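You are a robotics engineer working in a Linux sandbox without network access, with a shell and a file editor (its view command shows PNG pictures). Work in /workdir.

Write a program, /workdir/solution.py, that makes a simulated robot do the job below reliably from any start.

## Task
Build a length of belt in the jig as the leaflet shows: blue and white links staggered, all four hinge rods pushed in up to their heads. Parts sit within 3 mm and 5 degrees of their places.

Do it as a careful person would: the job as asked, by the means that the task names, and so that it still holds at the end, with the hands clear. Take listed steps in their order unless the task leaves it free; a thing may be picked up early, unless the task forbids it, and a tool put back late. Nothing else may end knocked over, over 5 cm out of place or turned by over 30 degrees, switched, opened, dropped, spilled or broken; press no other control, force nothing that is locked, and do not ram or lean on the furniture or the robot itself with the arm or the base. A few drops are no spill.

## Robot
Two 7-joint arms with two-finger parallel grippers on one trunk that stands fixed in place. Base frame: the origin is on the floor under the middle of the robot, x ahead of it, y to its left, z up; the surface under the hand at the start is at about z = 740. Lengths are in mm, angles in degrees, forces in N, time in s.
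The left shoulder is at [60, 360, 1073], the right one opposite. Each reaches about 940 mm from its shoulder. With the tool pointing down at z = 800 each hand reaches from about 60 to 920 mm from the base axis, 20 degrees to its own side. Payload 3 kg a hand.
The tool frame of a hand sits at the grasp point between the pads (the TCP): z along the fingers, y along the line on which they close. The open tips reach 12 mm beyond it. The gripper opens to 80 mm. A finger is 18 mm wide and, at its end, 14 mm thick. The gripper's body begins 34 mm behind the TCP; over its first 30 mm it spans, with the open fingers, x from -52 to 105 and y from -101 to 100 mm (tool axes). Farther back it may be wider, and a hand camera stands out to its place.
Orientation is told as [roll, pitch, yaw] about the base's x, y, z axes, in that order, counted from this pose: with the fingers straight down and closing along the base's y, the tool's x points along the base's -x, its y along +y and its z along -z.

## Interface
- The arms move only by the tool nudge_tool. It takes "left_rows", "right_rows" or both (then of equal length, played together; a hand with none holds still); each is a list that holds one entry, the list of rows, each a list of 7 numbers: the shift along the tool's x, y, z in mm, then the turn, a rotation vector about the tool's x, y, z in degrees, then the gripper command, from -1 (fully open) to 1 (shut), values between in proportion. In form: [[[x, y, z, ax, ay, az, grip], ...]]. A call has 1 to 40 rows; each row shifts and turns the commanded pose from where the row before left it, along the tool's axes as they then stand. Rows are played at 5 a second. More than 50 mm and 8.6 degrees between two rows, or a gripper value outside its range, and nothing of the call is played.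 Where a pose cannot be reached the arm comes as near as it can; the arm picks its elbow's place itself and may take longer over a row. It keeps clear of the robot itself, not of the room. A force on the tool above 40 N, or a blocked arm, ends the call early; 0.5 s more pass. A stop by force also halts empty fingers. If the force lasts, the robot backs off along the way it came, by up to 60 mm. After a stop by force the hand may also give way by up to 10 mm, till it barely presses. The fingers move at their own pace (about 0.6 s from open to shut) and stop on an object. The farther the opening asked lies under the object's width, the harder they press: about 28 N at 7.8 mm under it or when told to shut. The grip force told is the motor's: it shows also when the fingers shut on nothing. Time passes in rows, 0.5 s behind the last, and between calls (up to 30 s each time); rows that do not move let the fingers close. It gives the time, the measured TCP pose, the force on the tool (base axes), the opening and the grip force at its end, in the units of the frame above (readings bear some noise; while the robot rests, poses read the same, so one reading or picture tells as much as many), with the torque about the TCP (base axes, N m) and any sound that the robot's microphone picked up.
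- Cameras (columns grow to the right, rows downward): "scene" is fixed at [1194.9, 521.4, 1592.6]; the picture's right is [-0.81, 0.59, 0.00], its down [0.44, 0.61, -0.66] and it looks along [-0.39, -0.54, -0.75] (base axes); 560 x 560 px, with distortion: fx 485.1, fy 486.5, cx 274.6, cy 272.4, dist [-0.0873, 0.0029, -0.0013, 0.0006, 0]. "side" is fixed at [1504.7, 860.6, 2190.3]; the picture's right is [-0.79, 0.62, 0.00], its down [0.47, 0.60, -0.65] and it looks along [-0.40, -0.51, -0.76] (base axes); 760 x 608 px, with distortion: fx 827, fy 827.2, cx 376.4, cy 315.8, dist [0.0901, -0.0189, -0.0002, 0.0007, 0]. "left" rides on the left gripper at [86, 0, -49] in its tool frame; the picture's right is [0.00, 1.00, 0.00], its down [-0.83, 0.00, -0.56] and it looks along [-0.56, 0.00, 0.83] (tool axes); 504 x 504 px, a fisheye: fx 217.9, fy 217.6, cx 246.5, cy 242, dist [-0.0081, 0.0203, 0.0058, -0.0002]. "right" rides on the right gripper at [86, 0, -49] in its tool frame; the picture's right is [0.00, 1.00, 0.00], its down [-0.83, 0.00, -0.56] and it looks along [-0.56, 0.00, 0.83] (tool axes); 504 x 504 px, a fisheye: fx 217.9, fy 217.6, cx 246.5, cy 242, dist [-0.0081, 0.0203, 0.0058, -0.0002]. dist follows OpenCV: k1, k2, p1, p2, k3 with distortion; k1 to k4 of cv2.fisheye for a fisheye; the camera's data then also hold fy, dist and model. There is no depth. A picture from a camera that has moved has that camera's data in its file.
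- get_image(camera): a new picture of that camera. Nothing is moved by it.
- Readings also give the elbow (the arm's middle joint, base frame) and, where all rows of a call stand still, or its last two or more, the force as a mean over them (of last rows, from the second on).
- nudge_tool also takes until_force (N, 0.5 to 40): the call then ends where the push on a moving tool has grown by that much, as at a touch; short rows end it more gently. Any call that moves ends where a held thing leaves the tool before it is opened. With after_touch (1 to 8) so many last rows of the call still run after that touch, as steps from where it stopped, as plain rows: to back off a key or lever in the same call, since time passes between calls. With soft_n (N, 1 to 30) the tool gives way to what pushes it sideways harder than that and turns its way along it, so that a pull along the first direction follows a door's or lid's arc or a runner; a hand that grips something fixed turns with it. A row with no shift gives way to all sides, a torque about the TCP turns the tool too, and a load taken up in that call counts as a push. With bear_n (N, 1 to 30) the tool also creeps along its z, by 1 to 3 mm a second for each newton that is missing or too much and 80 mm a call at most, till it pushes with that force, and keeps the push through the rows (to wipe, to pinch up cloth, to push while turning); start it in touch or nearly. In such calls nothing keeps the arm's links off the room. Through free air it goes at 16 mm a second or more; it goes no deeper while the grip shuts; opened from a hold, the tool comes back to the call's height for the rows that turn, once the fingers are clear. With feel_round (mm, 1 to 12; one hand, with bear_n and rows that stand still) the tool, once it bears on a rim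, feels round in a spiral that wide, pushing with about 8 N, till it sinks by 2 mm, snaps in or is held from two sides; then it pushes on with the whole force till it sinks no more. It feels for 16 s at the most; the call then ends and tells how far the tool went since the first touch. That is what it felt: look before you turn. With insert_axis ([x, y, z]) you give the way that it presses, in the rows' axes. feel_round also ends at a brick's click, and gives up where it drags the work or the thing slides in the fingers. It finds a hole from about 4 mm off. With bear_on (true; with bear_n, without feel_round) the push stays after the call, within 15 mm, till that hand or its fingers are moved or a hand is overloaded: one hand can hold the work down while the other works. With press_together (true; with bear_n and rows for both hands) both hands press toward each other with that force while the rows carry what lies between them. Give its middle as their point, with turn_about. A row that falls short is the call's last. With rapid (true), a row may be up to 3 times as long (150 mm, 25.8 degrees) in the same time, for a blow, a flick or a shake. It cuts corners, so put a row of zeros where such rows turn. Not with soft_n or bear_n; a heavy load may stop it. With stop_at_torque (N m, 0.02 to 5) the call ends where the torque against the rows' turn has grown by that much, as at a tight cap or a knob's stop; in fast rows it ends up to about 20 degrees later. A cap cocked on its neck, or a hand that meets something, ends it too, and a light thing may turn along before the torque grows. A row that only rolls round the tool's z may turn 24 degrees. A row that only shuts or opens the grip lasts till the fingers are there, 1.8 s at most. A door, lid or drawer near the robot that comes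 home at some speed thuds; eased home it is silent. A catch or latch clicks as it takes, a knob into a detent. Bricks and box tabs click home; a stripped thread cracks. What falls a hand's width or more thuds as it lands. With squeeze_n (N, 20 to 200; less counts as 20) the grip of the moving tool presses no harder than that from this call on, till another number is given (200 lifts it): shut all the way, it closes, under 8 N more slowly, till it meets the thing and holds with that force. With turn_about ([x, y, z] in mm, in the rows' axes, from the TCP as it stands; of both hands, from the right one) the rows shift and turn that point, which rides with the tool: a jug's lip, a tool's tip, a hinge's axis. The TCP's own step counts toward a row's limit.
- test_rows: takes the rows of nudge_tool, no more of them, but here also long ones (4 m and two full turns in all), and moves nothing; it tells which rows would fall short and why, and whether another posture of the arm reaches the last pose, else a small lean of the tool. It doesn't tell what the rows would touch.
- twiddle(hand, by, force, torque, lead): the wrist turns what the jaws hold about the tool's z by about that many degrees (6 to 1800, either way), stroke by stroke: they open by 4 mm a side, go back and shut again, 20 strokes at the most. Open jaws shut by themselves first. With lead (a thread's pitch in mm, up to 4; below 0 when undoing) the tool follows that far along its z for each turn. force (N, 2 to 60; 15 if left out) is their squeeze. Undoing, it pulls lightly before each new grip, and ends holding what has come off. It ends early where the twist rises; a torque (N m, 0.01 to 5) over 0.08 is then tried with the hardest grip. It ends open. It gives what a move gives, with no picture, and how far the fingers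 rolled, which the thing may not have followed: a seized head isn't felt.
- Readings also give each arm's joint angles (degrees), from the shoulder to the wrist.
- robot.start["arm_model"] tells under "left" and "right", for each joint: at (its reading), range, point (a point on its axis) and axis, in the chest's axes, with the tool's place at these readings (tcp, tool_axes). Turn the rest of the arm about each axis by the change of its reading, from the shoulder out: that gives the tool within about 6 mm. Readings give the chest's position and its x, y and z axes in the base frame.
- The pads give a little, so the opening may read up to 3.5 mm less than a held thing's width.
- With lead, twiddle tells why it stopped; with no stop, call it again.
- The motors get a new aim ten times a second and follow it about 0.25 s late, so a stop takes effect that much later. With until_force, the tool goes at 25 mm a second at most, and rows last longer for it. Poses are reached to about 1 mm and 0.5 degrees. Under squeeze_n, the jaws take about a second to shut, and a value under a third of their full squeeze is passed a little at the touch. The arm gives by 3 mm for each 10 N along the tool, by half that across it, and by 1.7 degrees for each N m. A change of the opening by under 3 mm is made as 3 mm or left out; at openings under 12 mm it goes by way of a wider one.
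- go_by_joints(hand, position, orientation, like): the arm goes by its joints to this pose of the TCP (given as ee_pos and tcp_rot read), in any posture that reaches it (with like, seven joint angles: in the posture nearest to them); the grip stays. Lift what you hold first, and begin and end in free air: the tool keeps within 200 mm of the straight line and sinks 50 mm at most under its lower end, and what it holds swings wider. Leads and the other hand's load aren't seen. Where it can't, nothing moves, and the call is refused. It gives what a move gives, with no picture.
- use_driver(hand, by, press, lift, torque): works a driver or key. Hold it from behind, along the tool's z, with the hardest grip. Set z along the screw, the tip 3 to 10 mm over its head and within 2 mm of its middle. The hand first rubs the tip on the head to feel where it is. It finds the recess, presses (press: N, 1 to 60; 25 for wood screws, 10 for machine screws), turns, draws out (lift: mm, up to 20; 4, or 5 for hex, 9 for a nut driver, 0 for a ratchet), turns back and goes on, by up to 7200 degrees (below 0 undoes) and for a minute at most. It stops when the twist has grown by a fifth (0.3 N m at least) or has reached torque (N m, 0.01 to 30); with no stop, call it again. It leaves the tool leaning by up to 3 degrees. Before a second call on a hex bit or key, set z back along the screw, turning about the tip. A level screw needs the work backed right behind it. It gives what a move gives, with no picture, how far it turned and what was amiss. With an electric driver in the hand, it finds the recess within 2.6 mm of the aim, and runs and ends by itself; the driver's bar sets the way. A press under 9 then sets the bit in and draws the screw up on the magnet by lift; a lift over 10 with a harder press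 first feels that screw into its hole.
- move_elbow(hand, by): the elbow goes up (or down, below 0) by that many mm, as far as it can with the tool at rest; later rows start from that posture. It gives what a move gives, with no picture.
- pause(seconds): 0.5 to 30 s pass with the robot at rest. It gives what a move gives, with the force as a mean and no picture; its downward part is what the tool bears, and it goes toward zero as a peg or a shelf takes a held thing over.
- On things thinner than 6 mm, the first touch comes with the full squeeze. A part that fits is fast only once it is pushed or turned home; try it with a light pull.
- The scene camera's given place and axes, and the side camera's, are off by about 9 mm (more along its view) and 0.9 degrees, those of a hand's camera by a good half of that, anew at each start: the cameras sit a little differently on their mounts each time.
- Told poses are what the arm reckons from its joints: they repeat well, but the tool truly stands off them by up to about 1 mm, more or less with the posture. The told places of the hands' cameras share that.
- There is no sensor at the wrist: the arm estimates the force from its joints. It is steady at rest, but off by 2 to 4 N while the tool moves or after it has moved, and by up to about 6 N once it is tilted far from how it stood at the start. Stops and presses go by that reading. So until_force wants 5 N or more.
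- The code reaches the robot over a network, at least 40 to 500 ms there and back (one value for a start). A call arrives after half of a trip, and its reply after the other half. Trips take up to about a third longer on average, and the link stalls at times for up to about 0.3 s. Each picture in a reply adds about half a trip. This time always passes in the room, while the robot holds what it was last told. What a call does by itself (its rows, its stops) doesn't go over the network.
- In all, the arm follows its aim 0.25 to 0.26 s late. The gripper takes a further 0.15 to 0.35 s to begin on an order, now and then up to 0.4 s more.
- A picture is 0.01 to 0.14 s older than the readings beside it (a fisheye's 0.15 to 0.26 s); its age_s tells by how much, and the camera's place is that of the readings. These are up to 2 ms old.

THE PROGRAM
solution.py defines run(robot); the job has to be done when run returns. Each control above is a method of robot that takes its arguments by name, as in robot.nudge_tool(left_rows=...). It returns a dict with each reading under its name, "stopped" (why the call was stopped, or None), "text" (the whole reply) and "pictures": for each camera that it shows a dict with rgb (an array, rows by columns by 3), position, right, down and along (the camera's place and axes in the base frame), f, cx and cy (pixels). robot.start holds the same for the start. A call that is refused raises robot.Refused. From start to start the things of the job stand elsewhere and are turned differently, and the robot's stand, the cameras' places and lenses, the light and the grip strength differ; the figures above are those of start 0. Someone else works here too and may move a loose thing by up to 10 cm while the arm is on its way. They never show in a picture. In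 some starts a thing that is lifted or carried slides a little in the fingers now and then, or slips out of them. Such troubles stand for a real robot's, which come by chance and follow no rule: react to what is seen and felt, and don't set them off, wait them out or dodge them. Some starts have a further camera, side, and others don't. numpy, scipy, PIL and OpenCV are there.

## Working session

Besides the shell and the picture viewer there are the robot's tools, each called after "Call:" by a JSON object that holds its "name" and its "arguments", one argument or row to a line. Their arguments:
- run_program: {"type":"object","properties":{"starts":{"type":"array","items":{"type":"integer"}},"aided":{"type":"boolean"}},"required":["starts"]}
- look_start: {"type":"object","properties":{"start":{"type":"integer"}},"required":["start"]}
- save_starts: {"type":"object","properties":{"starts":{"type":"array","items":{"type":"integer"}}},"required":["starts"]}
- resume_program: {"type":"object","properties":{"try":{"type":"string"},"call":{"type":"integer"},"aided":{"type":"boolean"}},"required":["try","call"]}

Start 0 reads:
clock: 0.0
left_ee_pos: [496.5, 142.7, 1023.7]
left_tcp_rot: [0.0, 0.1, 0.2]
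left_wrist_force: [0.0, 0.0, -0.1]
left_wrist_torque: [0.02, 0.01, 0.0]
left_opening: 80.0
left_grasp_force: 0.1
left_joint angles: [21.0, -6.9, 5.4, 134.0, 0.9, 53.0, 26.0]
left_elbow: [97.9, 337.1, 1397.0]
right_ee_pos: [614.2, -248.2, 1049.7]
right_tcp_rot: [0.0, -0.1, -0.1]
right_wrist_force: [-0.1, 0.0, -0.1]
right_wrist_torque: [0.01, 0.0, 0.0]
right_opening: 80.0
right_grasp_force: 0.0
right_joint angles: [6.6, 4.1, 4.8, 116.7, -0.4, 59.1, 11.8]
right_elbow: [162.9, -341.1, 1382.0]
chest position: [0.1, -0.0, 1073.1]
chest axes: [[1.0, 0.0004, 0.0], [-0.0004, 1.0, 0.0], [0.0, 0.0, 1.0]]
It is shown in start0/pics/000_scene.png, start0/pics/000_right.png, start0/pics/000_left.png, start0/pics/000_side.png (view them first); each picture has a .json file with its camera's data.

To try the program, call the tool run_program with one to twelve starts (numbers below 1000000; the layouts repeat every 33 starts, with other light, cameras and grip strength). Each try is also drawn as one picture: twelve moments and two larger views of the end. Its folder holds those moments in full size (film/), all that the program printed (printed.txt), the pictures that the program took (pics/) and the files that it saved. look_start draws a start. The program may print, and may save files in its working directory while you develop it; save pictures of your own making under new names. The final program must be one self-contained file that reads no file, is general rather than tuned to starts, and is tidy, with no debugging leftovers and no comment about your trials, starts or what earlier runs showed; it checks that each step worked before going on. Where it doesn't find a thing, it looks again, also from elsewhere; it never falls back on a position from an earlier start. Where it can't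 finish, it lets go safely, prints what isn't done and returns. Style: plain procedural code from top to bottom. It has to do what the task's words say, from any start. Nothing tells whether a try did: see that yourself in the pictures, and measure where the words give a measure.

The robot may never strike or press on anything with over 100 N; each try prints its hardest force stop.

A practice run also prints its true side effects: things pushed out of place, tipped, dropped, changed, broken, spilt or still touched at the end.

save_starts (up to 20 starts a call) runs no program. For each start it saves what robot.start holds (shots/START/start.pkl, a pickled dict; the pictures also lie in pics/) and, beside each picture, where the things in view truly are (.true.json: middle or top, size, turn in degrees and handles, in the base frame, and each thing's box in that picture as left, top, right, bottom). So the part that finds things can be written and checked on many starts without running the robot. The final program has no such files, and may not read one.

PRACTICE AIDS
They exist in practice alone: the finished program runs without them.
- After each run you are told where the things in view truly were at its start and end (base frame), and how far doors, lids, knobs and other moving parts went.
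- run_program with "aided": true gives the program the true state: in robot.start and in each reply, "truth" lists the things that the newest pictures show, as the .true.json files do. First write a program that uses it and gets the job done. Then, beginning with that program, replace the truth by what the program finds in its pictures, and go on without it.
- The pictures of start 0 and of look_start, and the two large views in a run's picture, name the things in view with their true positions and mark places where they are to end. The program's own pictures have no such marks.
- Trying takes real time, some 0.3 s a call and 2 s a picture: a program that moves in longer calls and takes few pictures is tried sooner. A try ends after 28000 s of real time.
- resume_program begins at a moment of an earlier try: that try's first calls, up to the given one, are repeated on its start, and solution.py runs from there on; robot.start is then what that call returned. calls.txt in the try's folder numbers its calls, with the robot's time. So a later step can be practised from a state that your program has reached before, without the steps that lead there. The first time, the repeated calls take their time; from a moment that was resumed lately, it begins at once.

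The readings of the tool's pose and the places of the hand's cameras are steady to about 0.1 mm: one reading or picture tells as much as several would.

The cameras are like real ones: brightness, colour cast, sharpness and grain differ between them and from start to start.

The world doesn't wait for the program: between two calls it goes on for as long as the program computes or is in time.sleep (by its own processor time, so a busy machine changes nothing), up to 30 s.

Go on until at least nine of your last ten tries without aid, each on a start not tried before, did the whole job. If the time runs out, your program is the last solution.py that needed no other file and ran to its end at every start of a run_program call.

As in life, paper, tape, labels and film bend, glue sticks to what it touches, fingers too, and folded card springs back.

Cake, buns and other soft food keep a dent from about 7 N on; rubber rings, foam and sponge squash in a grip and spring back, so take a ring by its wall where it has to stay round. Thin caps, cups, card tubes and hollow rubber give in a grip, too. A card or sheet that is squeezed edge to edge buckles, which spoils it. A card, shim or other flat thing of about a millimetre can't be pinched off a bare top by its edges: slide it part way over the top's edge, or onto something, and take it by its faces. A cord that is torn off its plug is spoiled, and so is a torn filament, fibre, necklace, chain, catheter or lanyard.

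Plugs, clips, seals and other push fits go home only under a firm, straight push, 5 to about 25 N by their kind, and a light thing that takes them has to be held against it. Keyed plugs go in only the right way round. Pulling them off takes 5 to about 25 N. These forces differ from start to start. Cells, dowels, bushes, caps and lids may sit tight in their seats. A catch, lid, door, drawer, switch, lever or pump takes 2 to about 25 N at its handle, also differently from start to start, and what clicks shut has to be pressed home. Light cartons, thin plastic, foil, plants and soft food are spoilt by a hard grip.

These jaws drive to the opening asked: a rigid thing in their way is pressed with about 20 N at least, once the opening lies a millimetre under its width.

```bash
cd /workdir; ls -laR . | head -50; cat start0/pics/*.json; nproc; free -g; python3 -c "import cv2, scipy, numpy; print(cv2.__version__, scipy.__version__, numpy.__version__)"
```

```text
.:
total 16
drwxr-xr-x  4 agent agent 4096 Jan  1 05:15 .
drwxr-xr-x 22 root  root  4096 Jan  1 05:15 ..
drwxr-xr-x  2 agent agent 4096 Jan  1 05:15 pics
drwxr-xr-x  3 agent agent 4096 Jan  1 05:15 start0

./pics:
total 8
drwxr-xr-x 2 agent agent 4096 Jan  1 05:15 .
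drwxr-xr-x 4 agent agent 4096 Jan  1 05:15 ..

./start0:
total 12
drwxr-xr-x 3 agent agent 4096 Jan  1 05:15 .
drwxr-xr-x 4 agent agent 4096 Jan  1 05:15 ..
drwxr-xr-x 2 agent agent 4096 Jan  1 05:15 pics

./start0/pics:
total 1868
drwxr-xr-x 2 agent agent   4096 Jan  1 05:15 .
drwxr-xr-x 3 agent agent   4096 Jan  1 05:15 ..
-rw-r--r-- 1 agent agent    270 Jan  1  1970 000_left.json
-rw-r--r-- 1 agent agent 391891 Jan  1  1970 000_left.png
-rw-r--r-- 1 agent agent    272 Jan  1  1970 000_right.json
-rw-r--r-- 1 agent agent 351122 Jan  1  1970 000_right.png
-rw-r--r-- 1 agent agent    275 Jan  1  1970 000_scene.json
-rw-r--r-- 1 agent agent 507345 Jan  1  1970 000_scene.png
-rw-r--r-- 1 agent agent    275 Jan  1  1970 000_side.json
-rw-r--r-- 1 agent agent 632655 Jan  1  1970 000_side.png
{"position": [411.2, 142.5, 1072.0], "right": [-0.003, 1.0, -0.0006], "down": [0.8274, 0.0028, 0.5616], "along": [0.5616, 0.0013, -0.8274], "f": 217.9, "cx": 246.5, "cy": 242.0, "fy": 217.6, "dist": [-0.0081, 0.0203, 0.0058, -0.0002], "model": "fisheye", "age_s": 0.205}{"position": [526.9, -247.2, 1099.0], "right": [0.0026, 1.0, 0.0004], "down": [0.8257, -0.0023, 0.5641], "along": [0.5641, -0.0012, -0.8257], "f": 217.9, "cx": 246.5, "cy": 242.0, "fy": 217.6, "dist": [-0.0081, 0.0203, 0.0058, -0.0002], "model": "fisheye", "age_s": 0.156}{"position": [1194.9, 521.4, 1592.6], "right": [-0.8102, 0.5861, 0.0], "down": [0.438, 0.6055, -0.6644], "along": [-0.3894, -0.5383, -0.7474], "f": 485.1, "cx": 274.6, "cy": 272.4, "fy": 486.5, "dist": [-0.0873, 0.0029, -0.0013, 0.0006, 0], "model": "radial", "age_s": 0.026}{"position": [1504.7, 860.6, 2190.3], "right": [-0.7884, 0.6152, 0.0], "down": [0.4685, 0.6005, -0.648], "along": [-0.3987, -0.5109, -0.7616], "f": 827.0, "cx": 376.4, "cy": 315.8, "fy":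 827.2, "dist": [0.0901, -0.0189, -0.0002, 0.0007, 0], "model": "radial", "age_s": 0.041}2
               total        used        free      shared  buff/cache   available
Mem:               3           0           3           0           0           3
Swap:              0           0           0
4.12.0 1.16.1 2.3.5
```

View /workdir/start0/pics/000_scene.png

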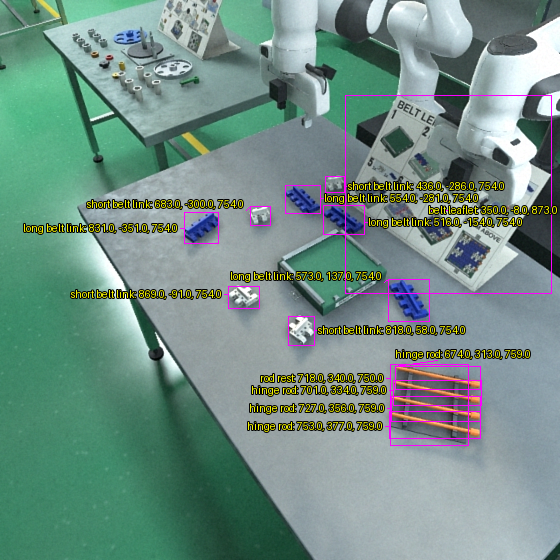

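View /workdir/start0/pics/000_right.png

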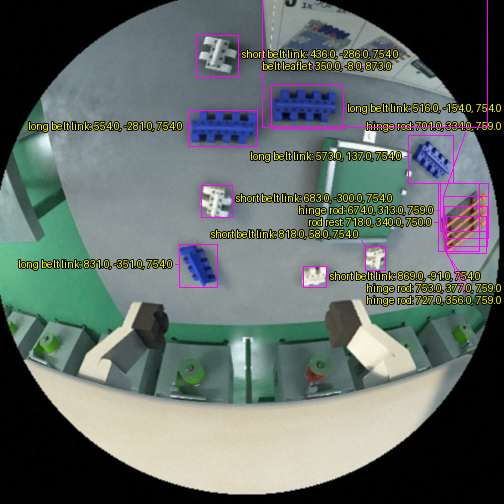

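View /workdir/start0/pics/000_left.png

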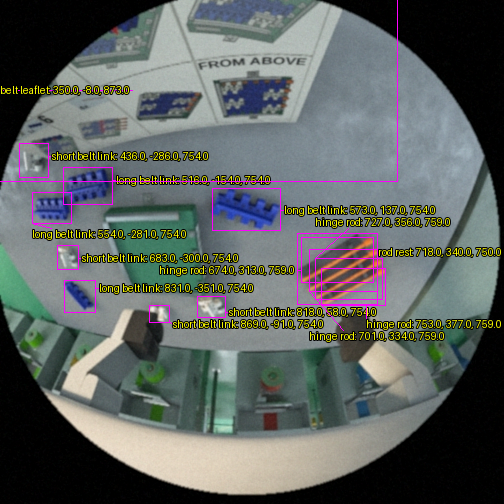

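View /workdir/start0/pics/000_side.png

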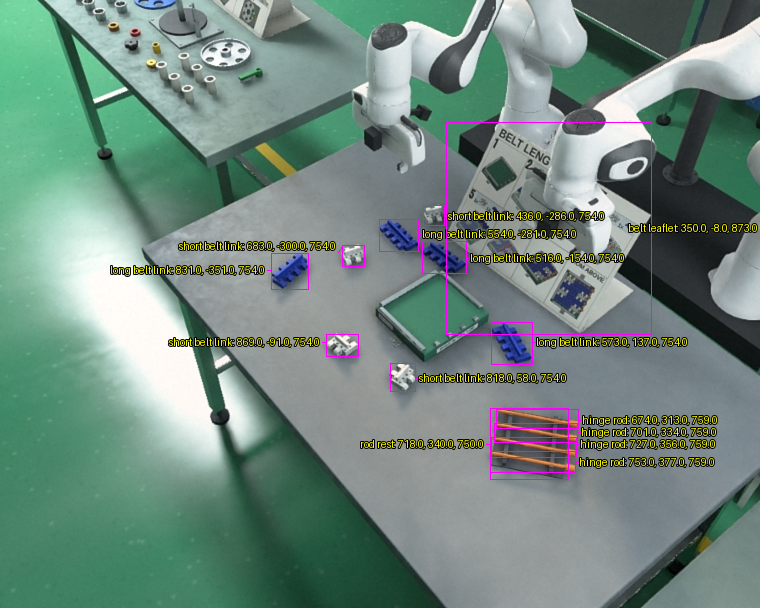

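Call:
{"name": "save_starts", "arguments": {
  "starts": [0,1,2,3,4,5,6,7,8,9,10,11,12,13,14,15,16,17,18,19]
}}

```text
shots/0: start.pkl, pics/000_scene.true.json, pics/000_right.true.json, pics/000_left.true.json, pics/000_side.true.json
shots/1: start.pkl, pics/000_scene.true.json, pics/000_right.true.json, pics/000_left.true.json, pics/000_side.true.json
shots/2: start.pkl, pics/000_scene.true.json, pics/000_right.true.json, pics/000_left.true.json, pics/000_side.true.json
shots/3: start.pkl, pics/000_scene.true.json, pics/000_right.true.json, pics/000_left.true.json, pics/000_side.true.json
shots/4: start.pkl, pics/000_scene.true.json, pics/000_right.true.json, pics/000_left.true.json, pics/000_side.true.json
shots/5: start.pkl, pics/000_scene.true.json, pics/000_right.true.json, pics/000_left.true.json, pics/000_side.true.json
shots/6: start.pkl, pics/000_scene.true.json, pics/000_right.true.json, pics/000_left.true.json, pics/000_side.true.json
shots/7: start.pkl, pics/000_scene.true.json, pics/000_right.true.json, pics/000_left.true.json, pics/000_side.true.json
shots/8: start.pkl, pics/000_scene.true.json, pics/000_right.true.json, pics/000_left.true.json, pics/000_side.true.json
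shots/9: start.pkl, pics/000_scene.true.json, pics/000_right.true.json, pics/000_left.true.json, pics/000_side.true.json
shots/10: start.pkl, pics/000_scene.true.json, pics/000_right.true.json, pics/000_left.true.json, pics/000_side.true.json
shots/11: start.pkl, pics/000_scene.true.json, pics/000_right.true.json, pics/000_left.true.json, pics/000_side.true.json
shots/12: start.pkl, pics/000_scene.true.json, pics/000_right.true.json, pics/000_left.true.json, pics/000_side.true.json
shots/13: start.pkl, pics/000_scene.true.json, pics/000_right.true.json, pics/000_left.true.json, pics/000_side.true.json
shots/14: start.pkl, pics/000_scene.true.json, pics/000_right.true.json, pics/000_left.true.json, pics/000_side.true.json
shots/15: start.pkl, pics/000_scene.true.json, pics/000_right.true.json, pics/000_left.true.json, pics/000_side.true.json
shots/16: start.pkl, pics/000_scene.true.json, pics/000_right.true.json, pics/000_left.true.json, pics/000_side.true.json
shots/17: start.pkl, pics/000_scene.true.json, pics/000_right.true.json, pics/000_left.true.json, pics/000_side.true.json
shots/18: start.pkl, pics/000_scene.true.json, pics/000_right.true.json, pics/000_left.true.json, pics/000_side.true.json
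shots/19: start.pkl, pics/000_scene.true.json, pics/000_right.true.json, pics/000_left.true.json, pics/000_side.true.json
```

Call:
{"name": "save_starts", "arguments": {
  "starts": [20,21,22,23,24,25,26,27,28,29,30,31,32]
}}

```text
shots/20: start.pkl, pics/000_scene.true.json, pics/000_right.true.json, pics/000_left.true.json, pics/000_side.true.json
shots/21: start.pkl, pics/000_scene.true.json, pics/000_right.true.json, pics/000_left.true.json, pics/000_side.true.json
shots/22: start.pkl, pics/000_scene.true.json, pics/000_right.true.json, pics/000_left.true.json, pics/000_side.true.json
shots/23: start.pkl, pics/000_scene.true.json, pics/000_right.true.json, pics/000_left.true.json, pics/000_side.true.json
shots/24: start.pkl, pics/000_scene.true.json, pics/000_right.true.json, pics/000_left.true.json, pics/000_side.true.json
shots/25: start.pkl, pics/000_scene.true.json, pics/000_right.true.json, pics/000_left.true.json, pics/000_side.true.json
shots/26: start.pkl, pics/000_scene.true.json, pics/000_right.true.json, pics/000_left.true.json, pics/000_side.true.json
shots/27: start.pkl, pics/000_scene.true.json, pics/000_right.true.json, pics/000_left.true.json, pics/000_side.true.json
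shots/28: start.pkl, pics/000_scene.true.json, pics/000_right.true.json, pics/000_left.true.json, pics/000_side.true.json
shots/29: start.pkl, pics/000_scene.true.json, pics/000_right.true.json, pics/000_left.true.json, pics/000_side.true.json
shots/30: start.pkl, pics/000_scene.true.json, pics/000_right.true.json, pics/000_left.true.json, pics/000_side.true.json
shots/31: start.pkl, pics/000_scene.true.json, pics/000_right.true.json, pics/000_left.true.json, pics/000_side.true.json
shots/32: start.pkl, pics/000_scene.true.json, pics/000_right.true.json, pics/000_left.true.json, pics/000_side.true.json
```

```bash
cd /workdir; ls -R shots/0; cat shots/0/pics/000_scene.true.json; python3 -c "
import pickle
d=pickle.load(open('shots/0/start.pkl','rb'))
for k,v in d.items():
    if k=='pictures':
        for c,p in v.items(): print(c,{a:(b.shape if a=='rgb' else b) for a,b in p.items()})
    else: print(k,':',v)
"
```

```text
shots/0:
pics
start.pkl

shots/0/pics:
000_left.json
000_left.png
000_left.true.json
000_right.json
000_right.png
000_right.true.json
000_scene.json
000_scene.png
000_scene.true.json
000_side.json
000_side.png
000_side.true.json
{"time_s": 0.0, "things": [{"name": "long belt link", "centre": [831.0, -351.0, 754.0], "size": [99.0, 52.0, 28.0], "yaw": -167.0, "tilt": 0, "foot_top_z": [740.0, 768.0], "box": [184, 212, 218, 243]}, {"name": "short belt link", "centre": [869.0, -91.0, 754.0], "size": [49.0, 52.0, 28.0], "yaw": -85.0, "tilt": 0, "foot_top_z": [740.0, 768.0], "box": [228, 286, 259, 308]}, {"name": "long belt link", "centre": [516.0, -154.0, 754.0], "size": [99.0, 52.0, 28.0], "yaw": 93.0, "tilt": 0, "foot_top_z": [740.0, 768.0], "box": [323, 205, 364, 234]}, {"name": "short belt link", "centre": [683.0, -300.0, 754.0], "size": [49.0, 52.0, 28.0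], "yaw": -15.0, "tilt": 0, "foot_top_z": [740.0, 768.0], "box": [250, 206, 270, 225]}, {"name": "long belt link", "centre": [554.0, -281.0, 754.0], "size": [99.0, 52.0, 28.0], "yaw": 85.0, "tilt": 0, "foot_top_z": [740.0, 768.0], "box": [285, 185, 320, 213]}, {"name": "short belt link", "centre": [436.0, -286.0, 754.0], "size": [49.0, 52.0, 28.0], "yaw": 163.0, "tilt": 0, "foot_top_z": [740.0, 768.0], "box": [325, 176, 344, 192]}, {"name": "long belt link", "centre": [573.0, 137.0, 754.0], "size": [99.0, 52.0, 28.0], "yaw": 70.0, "tilt": 0, "foot_top_z": [740.0, 768.0], "box": [388, 279, 429, 321]}, {"name": "short belt link", "centre": [818.0, 58.0, 754.0], "size": [49.0, 52.0, 28.0], "yaw": -166.0, "tilt": 0, "foot_top_z": [740.0, 768.0], "box": [288, 316, 314, 345]}, {"name": "hinge rod", "centre": [753.0, 377.0, 759.0], "size": [164.0, 12.0, 12.0], "yaw": 129.0, "tilt": 0, "foot_top_z": [753.0, 765.0], "box": [389, 411, 480, 438]}, {"name": "hinge rod", "centre": [727.0, 356.0, 759.0], "size": [164.0, 12.0, 12.0], "yaw": 129.0, "tilt": 0, "foot_top_z": [753.0, 765.0], "box": [391, 396, 480, 421]}, {"name": "hinge rod", "centre": [701.0, 334.0, 759.0], "size": [164.0, 12.0, 12.0], "yaw": 129.0, "tilt": 0, "foot_top_z": [753.0, 765.0], "box": [393, 380, 481, 405]}, {"name": "hinge rod", "centre": [674.0, 313.0, 759.0], "size": [164.0, 12.0, 12.0], "yaw": 129.0, "tilt": 0, "foot_top_z": [753.0, 765.0], "box": [395, 366, 480, 389]}, {"name": "belt leaflet", "centre": [350.0, -8.0, 873.0], "size": [420.0, 193.0, 265.0], "yaw": 94.0, "tilt": 0, "foot_top_z": [740.0, 1005.0], "box": [345, 95, 551, 293]}, {"name": "rod rest", "centre": [718.0, 340.0, 750.0], "size": [140.0, 136.0, 20.0], "yaw": 129.0, "tilt": 0, "foot_top_z": [740.0, 760.0], "box": [390, 364, 468, 445]}]}stopped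 : None
text : clock: 0.0
left_ee_pos: [496.5, 142.7, 1023.7]
left_tcp_rot: [0.0, 0.1, 0.2]
left_wrist_force: [0.0, 0.0, -0.1]
left_wrist_torque: [0.02, 0.01, 0.0]
left_opening: 80.0
left_grasp_force: 0.1
left_joint angles: [21.0, -6.9, 5.4, 134.0, 0.9, 53.0, 26.0]
left_elbow: [97.9, 337.1, 1397.0]
right_ee_pos: [614.2, -248.2, 1049.7]
right_tcp_rot: [0.0, -0.1, -0.1]
right_wrist_force: [-0.1, 0.0, -0.1]
right_wrist_torque: [0.01, 0.0, 0.0]
right_opening: 80.0
right_grasp_force: 0.0
right_joint angles: [6.6, 4.1, 4.8, 116.7, -0.4, 59.1, 11.8]
right_elbow: [162.9, -341.1, 1382.0]
chest position: [0.1, -0.0, 1073.1]
chest axes: [[1.0, 0.0004, 0.0], [-0.0004, 1.0, 0.0], [0.0, 0.0, 1.0]]
clock : 0.0
left_ee_pos : [496.5, 142.7, 1023.7]
left_tcp_rot : [0.0, 0.1, 0.2]
left_wrist_force : [0.0, 0.0, -0.1]
left_wrist_torque : [0.02, 0.01, 0.0]
left_opening : 80.0
left_grasp_force : 0.1
left_joint angles : [21.0, -6.9, 5.4, 134.0, 0.9, 53.0, 26.0]
left_elbow : [97.9, 337.1, 1397.0]
right_ee_pos : [614.2, -248.2, 1049.7]
right_tcp_rot : [0.0, -0.1, -0.1]
right_wrist_force : [-0.1, 0.0, -0.1]
right_wrist_torque : [0.01, 0.0, 0.0]
right_opening : 80.0
right_grasp_force : 0.0
right_joint angles : [6.6, 4.1, 4.8, 116.7, -0.4, 59.1, 11.8]
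right_elbow : [162.9, -341.1, 1382.0]
chest position : [0.1, -0.0, 1073.1]
chest axes : [[1.0, 0.0004, 0.0], [-0.0004, 1.0, 0.0], [0.0, 0.0, 1.0]]
scene {'position': array([1194.9,  521.4, 1592.6]), 'right': array([-0.8102,  0.5861,  0.    ]), 'down': array([ 0.438 ,  0.6055, -0.6644]), 'along': array([-0.3894, -0.5383, -0.7474]), 'f': 485.1, 'cx': 274.6, 'cy': 272.4, 'fy': 486.5, 'dist': array([-0.0873,  0.0029, -0.0013,  0.0006,  0.    ]), 'model': 'radial', 'age_s': 0.026, 'rgb': (560, 560, 3)}
right {'position': array([ 526.9, -247.2, 1099. ]), 'right': array([2.6e-03, 1.0e+00, 4.0e-04]), 'down': array([ 0.8257, -0.0023,  0.5641]), 'along': array([ 0.5641, -0.0012, -0.8257]), 'f': 217.9, 'cx': 246.5, 'cy': 242.0, 'fy': 217.6, 'dist': array([-0.0081,  0.0203,  0.0058, -0.0002]), 'model': 'fisheye', 'age_s': 0.156, 'rgb': (504, 504, 3)}
left {'position': array([ 411.2,  142.5, 1072. ]), 'right': array([-3.e-03,  1.e+00, -6.e-04]), 'down': array([0.8274, 0.0028, 0.5616]), 'along': array([ 0.5616,  0.0013, -0.8274]), 'f': 217.9, 'cx': 246.5, 'cy': 242.0, 'fy': 217.6, 'dist': array([-0.0081,  0.0203,  0.0058, -0.0002]), 'model': 'fisheye', 'age_s': 0.205, 'rgb': (504, 504, 3)}
side {'position': array([1504.7,  860.6, 2190.3]), 'right': array([-0.7884,  0.6152,  0.    ]), 'down': array([ 0.4685,  0.6005, -0.648 ]), 'along': array([-0.3987, -0.5109, -0.7616]), 'f': 827.0, 'cx': 376.4, 'cy': 315.8, 'fy': 827.2, 'dist': array([ 0.0901, -0.0189, -0.0002,  0.0007,  0.    ]), 'model': 'radial', 'age_s': 0.041, 'rgb': (608, 760, 3)}
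arm_model : {'left': {'at': [20.98, -6.91, 5.4, 133.99, 0.87, 52.95, 26.02], 'range': [[-164.0, 164.0], [-99.0, 99.0], [-164.0, 164.0], [6.0, 174.0], [-164.0, 164.0], [-33.0, 179.0], [-209.0, 119.0]], 'point': [[60.0, 360.0, 0.0], [60.0, 360.0, 0.0], [24.5, 373.6, 313.7], [97.8, 337.2, 323.6], [417.7, 180.9, 157.7], [417.7, 180.9, 157.7], [496.8, 142.5, 50.6]], 'axis': [[0.0, 0.0, -1.0], [0.358, 0.9337, 0.0], [0.1124, -0.0431, -0.9927], [0.4437, 0.8961, 0.0113], [-0.7178, 0.3477, 0.6032], [0.4355, 0.9002, -0.0008], [0.0012, 0.0003, 1.0]], 'slides': [False, False, False, False, False, False, False], 'tcp': [496.7, 142.5, -49.4], 'tool_axes': [[-1.0, -0.0035, 0.0012], [-0.0035, 1.0, -0.0003], [-0.0012, -0.0003, -1.0]]}, 'right': {'at': [6.63, 4.08, 4.85, 116.74, -0.37, 59.09, 11.75], 'range': [[-164.0, 164.0], [-99.0, 99.0], [-164.0, 164.0], [6.0, 174.0], [-164.0, 164.0], [-33.0, 179.0], [-209.0, 119.0]], 'point': [[60.0, -360.0, 0.0], [60.0, -360.0, 0.0], [82.3, -357.4, 315.2], [163.0, -341.0, 309.4], [527.5, -266.3, 183.6], [527.5, -266.3, 183.6], [613.8, -248.5, 76.7]], 'axis': [[0.0, 0.0, 1.0], [-0.1154, 0.9933, 0.0], [0.0706, 0.0082, 0.9975], [-0.1987, 0.98, 0.006], [0.8412, 0.1737, -0.5121], [-0.202, 0.9794, 0.0004], [0.0018, 0.0008, -1.0]], 'slides': [False, False, False, False, False, False, False], 'tcp': [614.0, -248.4, -23.3], 'tool_axes': [[-1.0, 0.0017, -0.0017], [0.0017, 1.0, 0.0008], [0.0018, 0.0008, -1.0]]}}
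```

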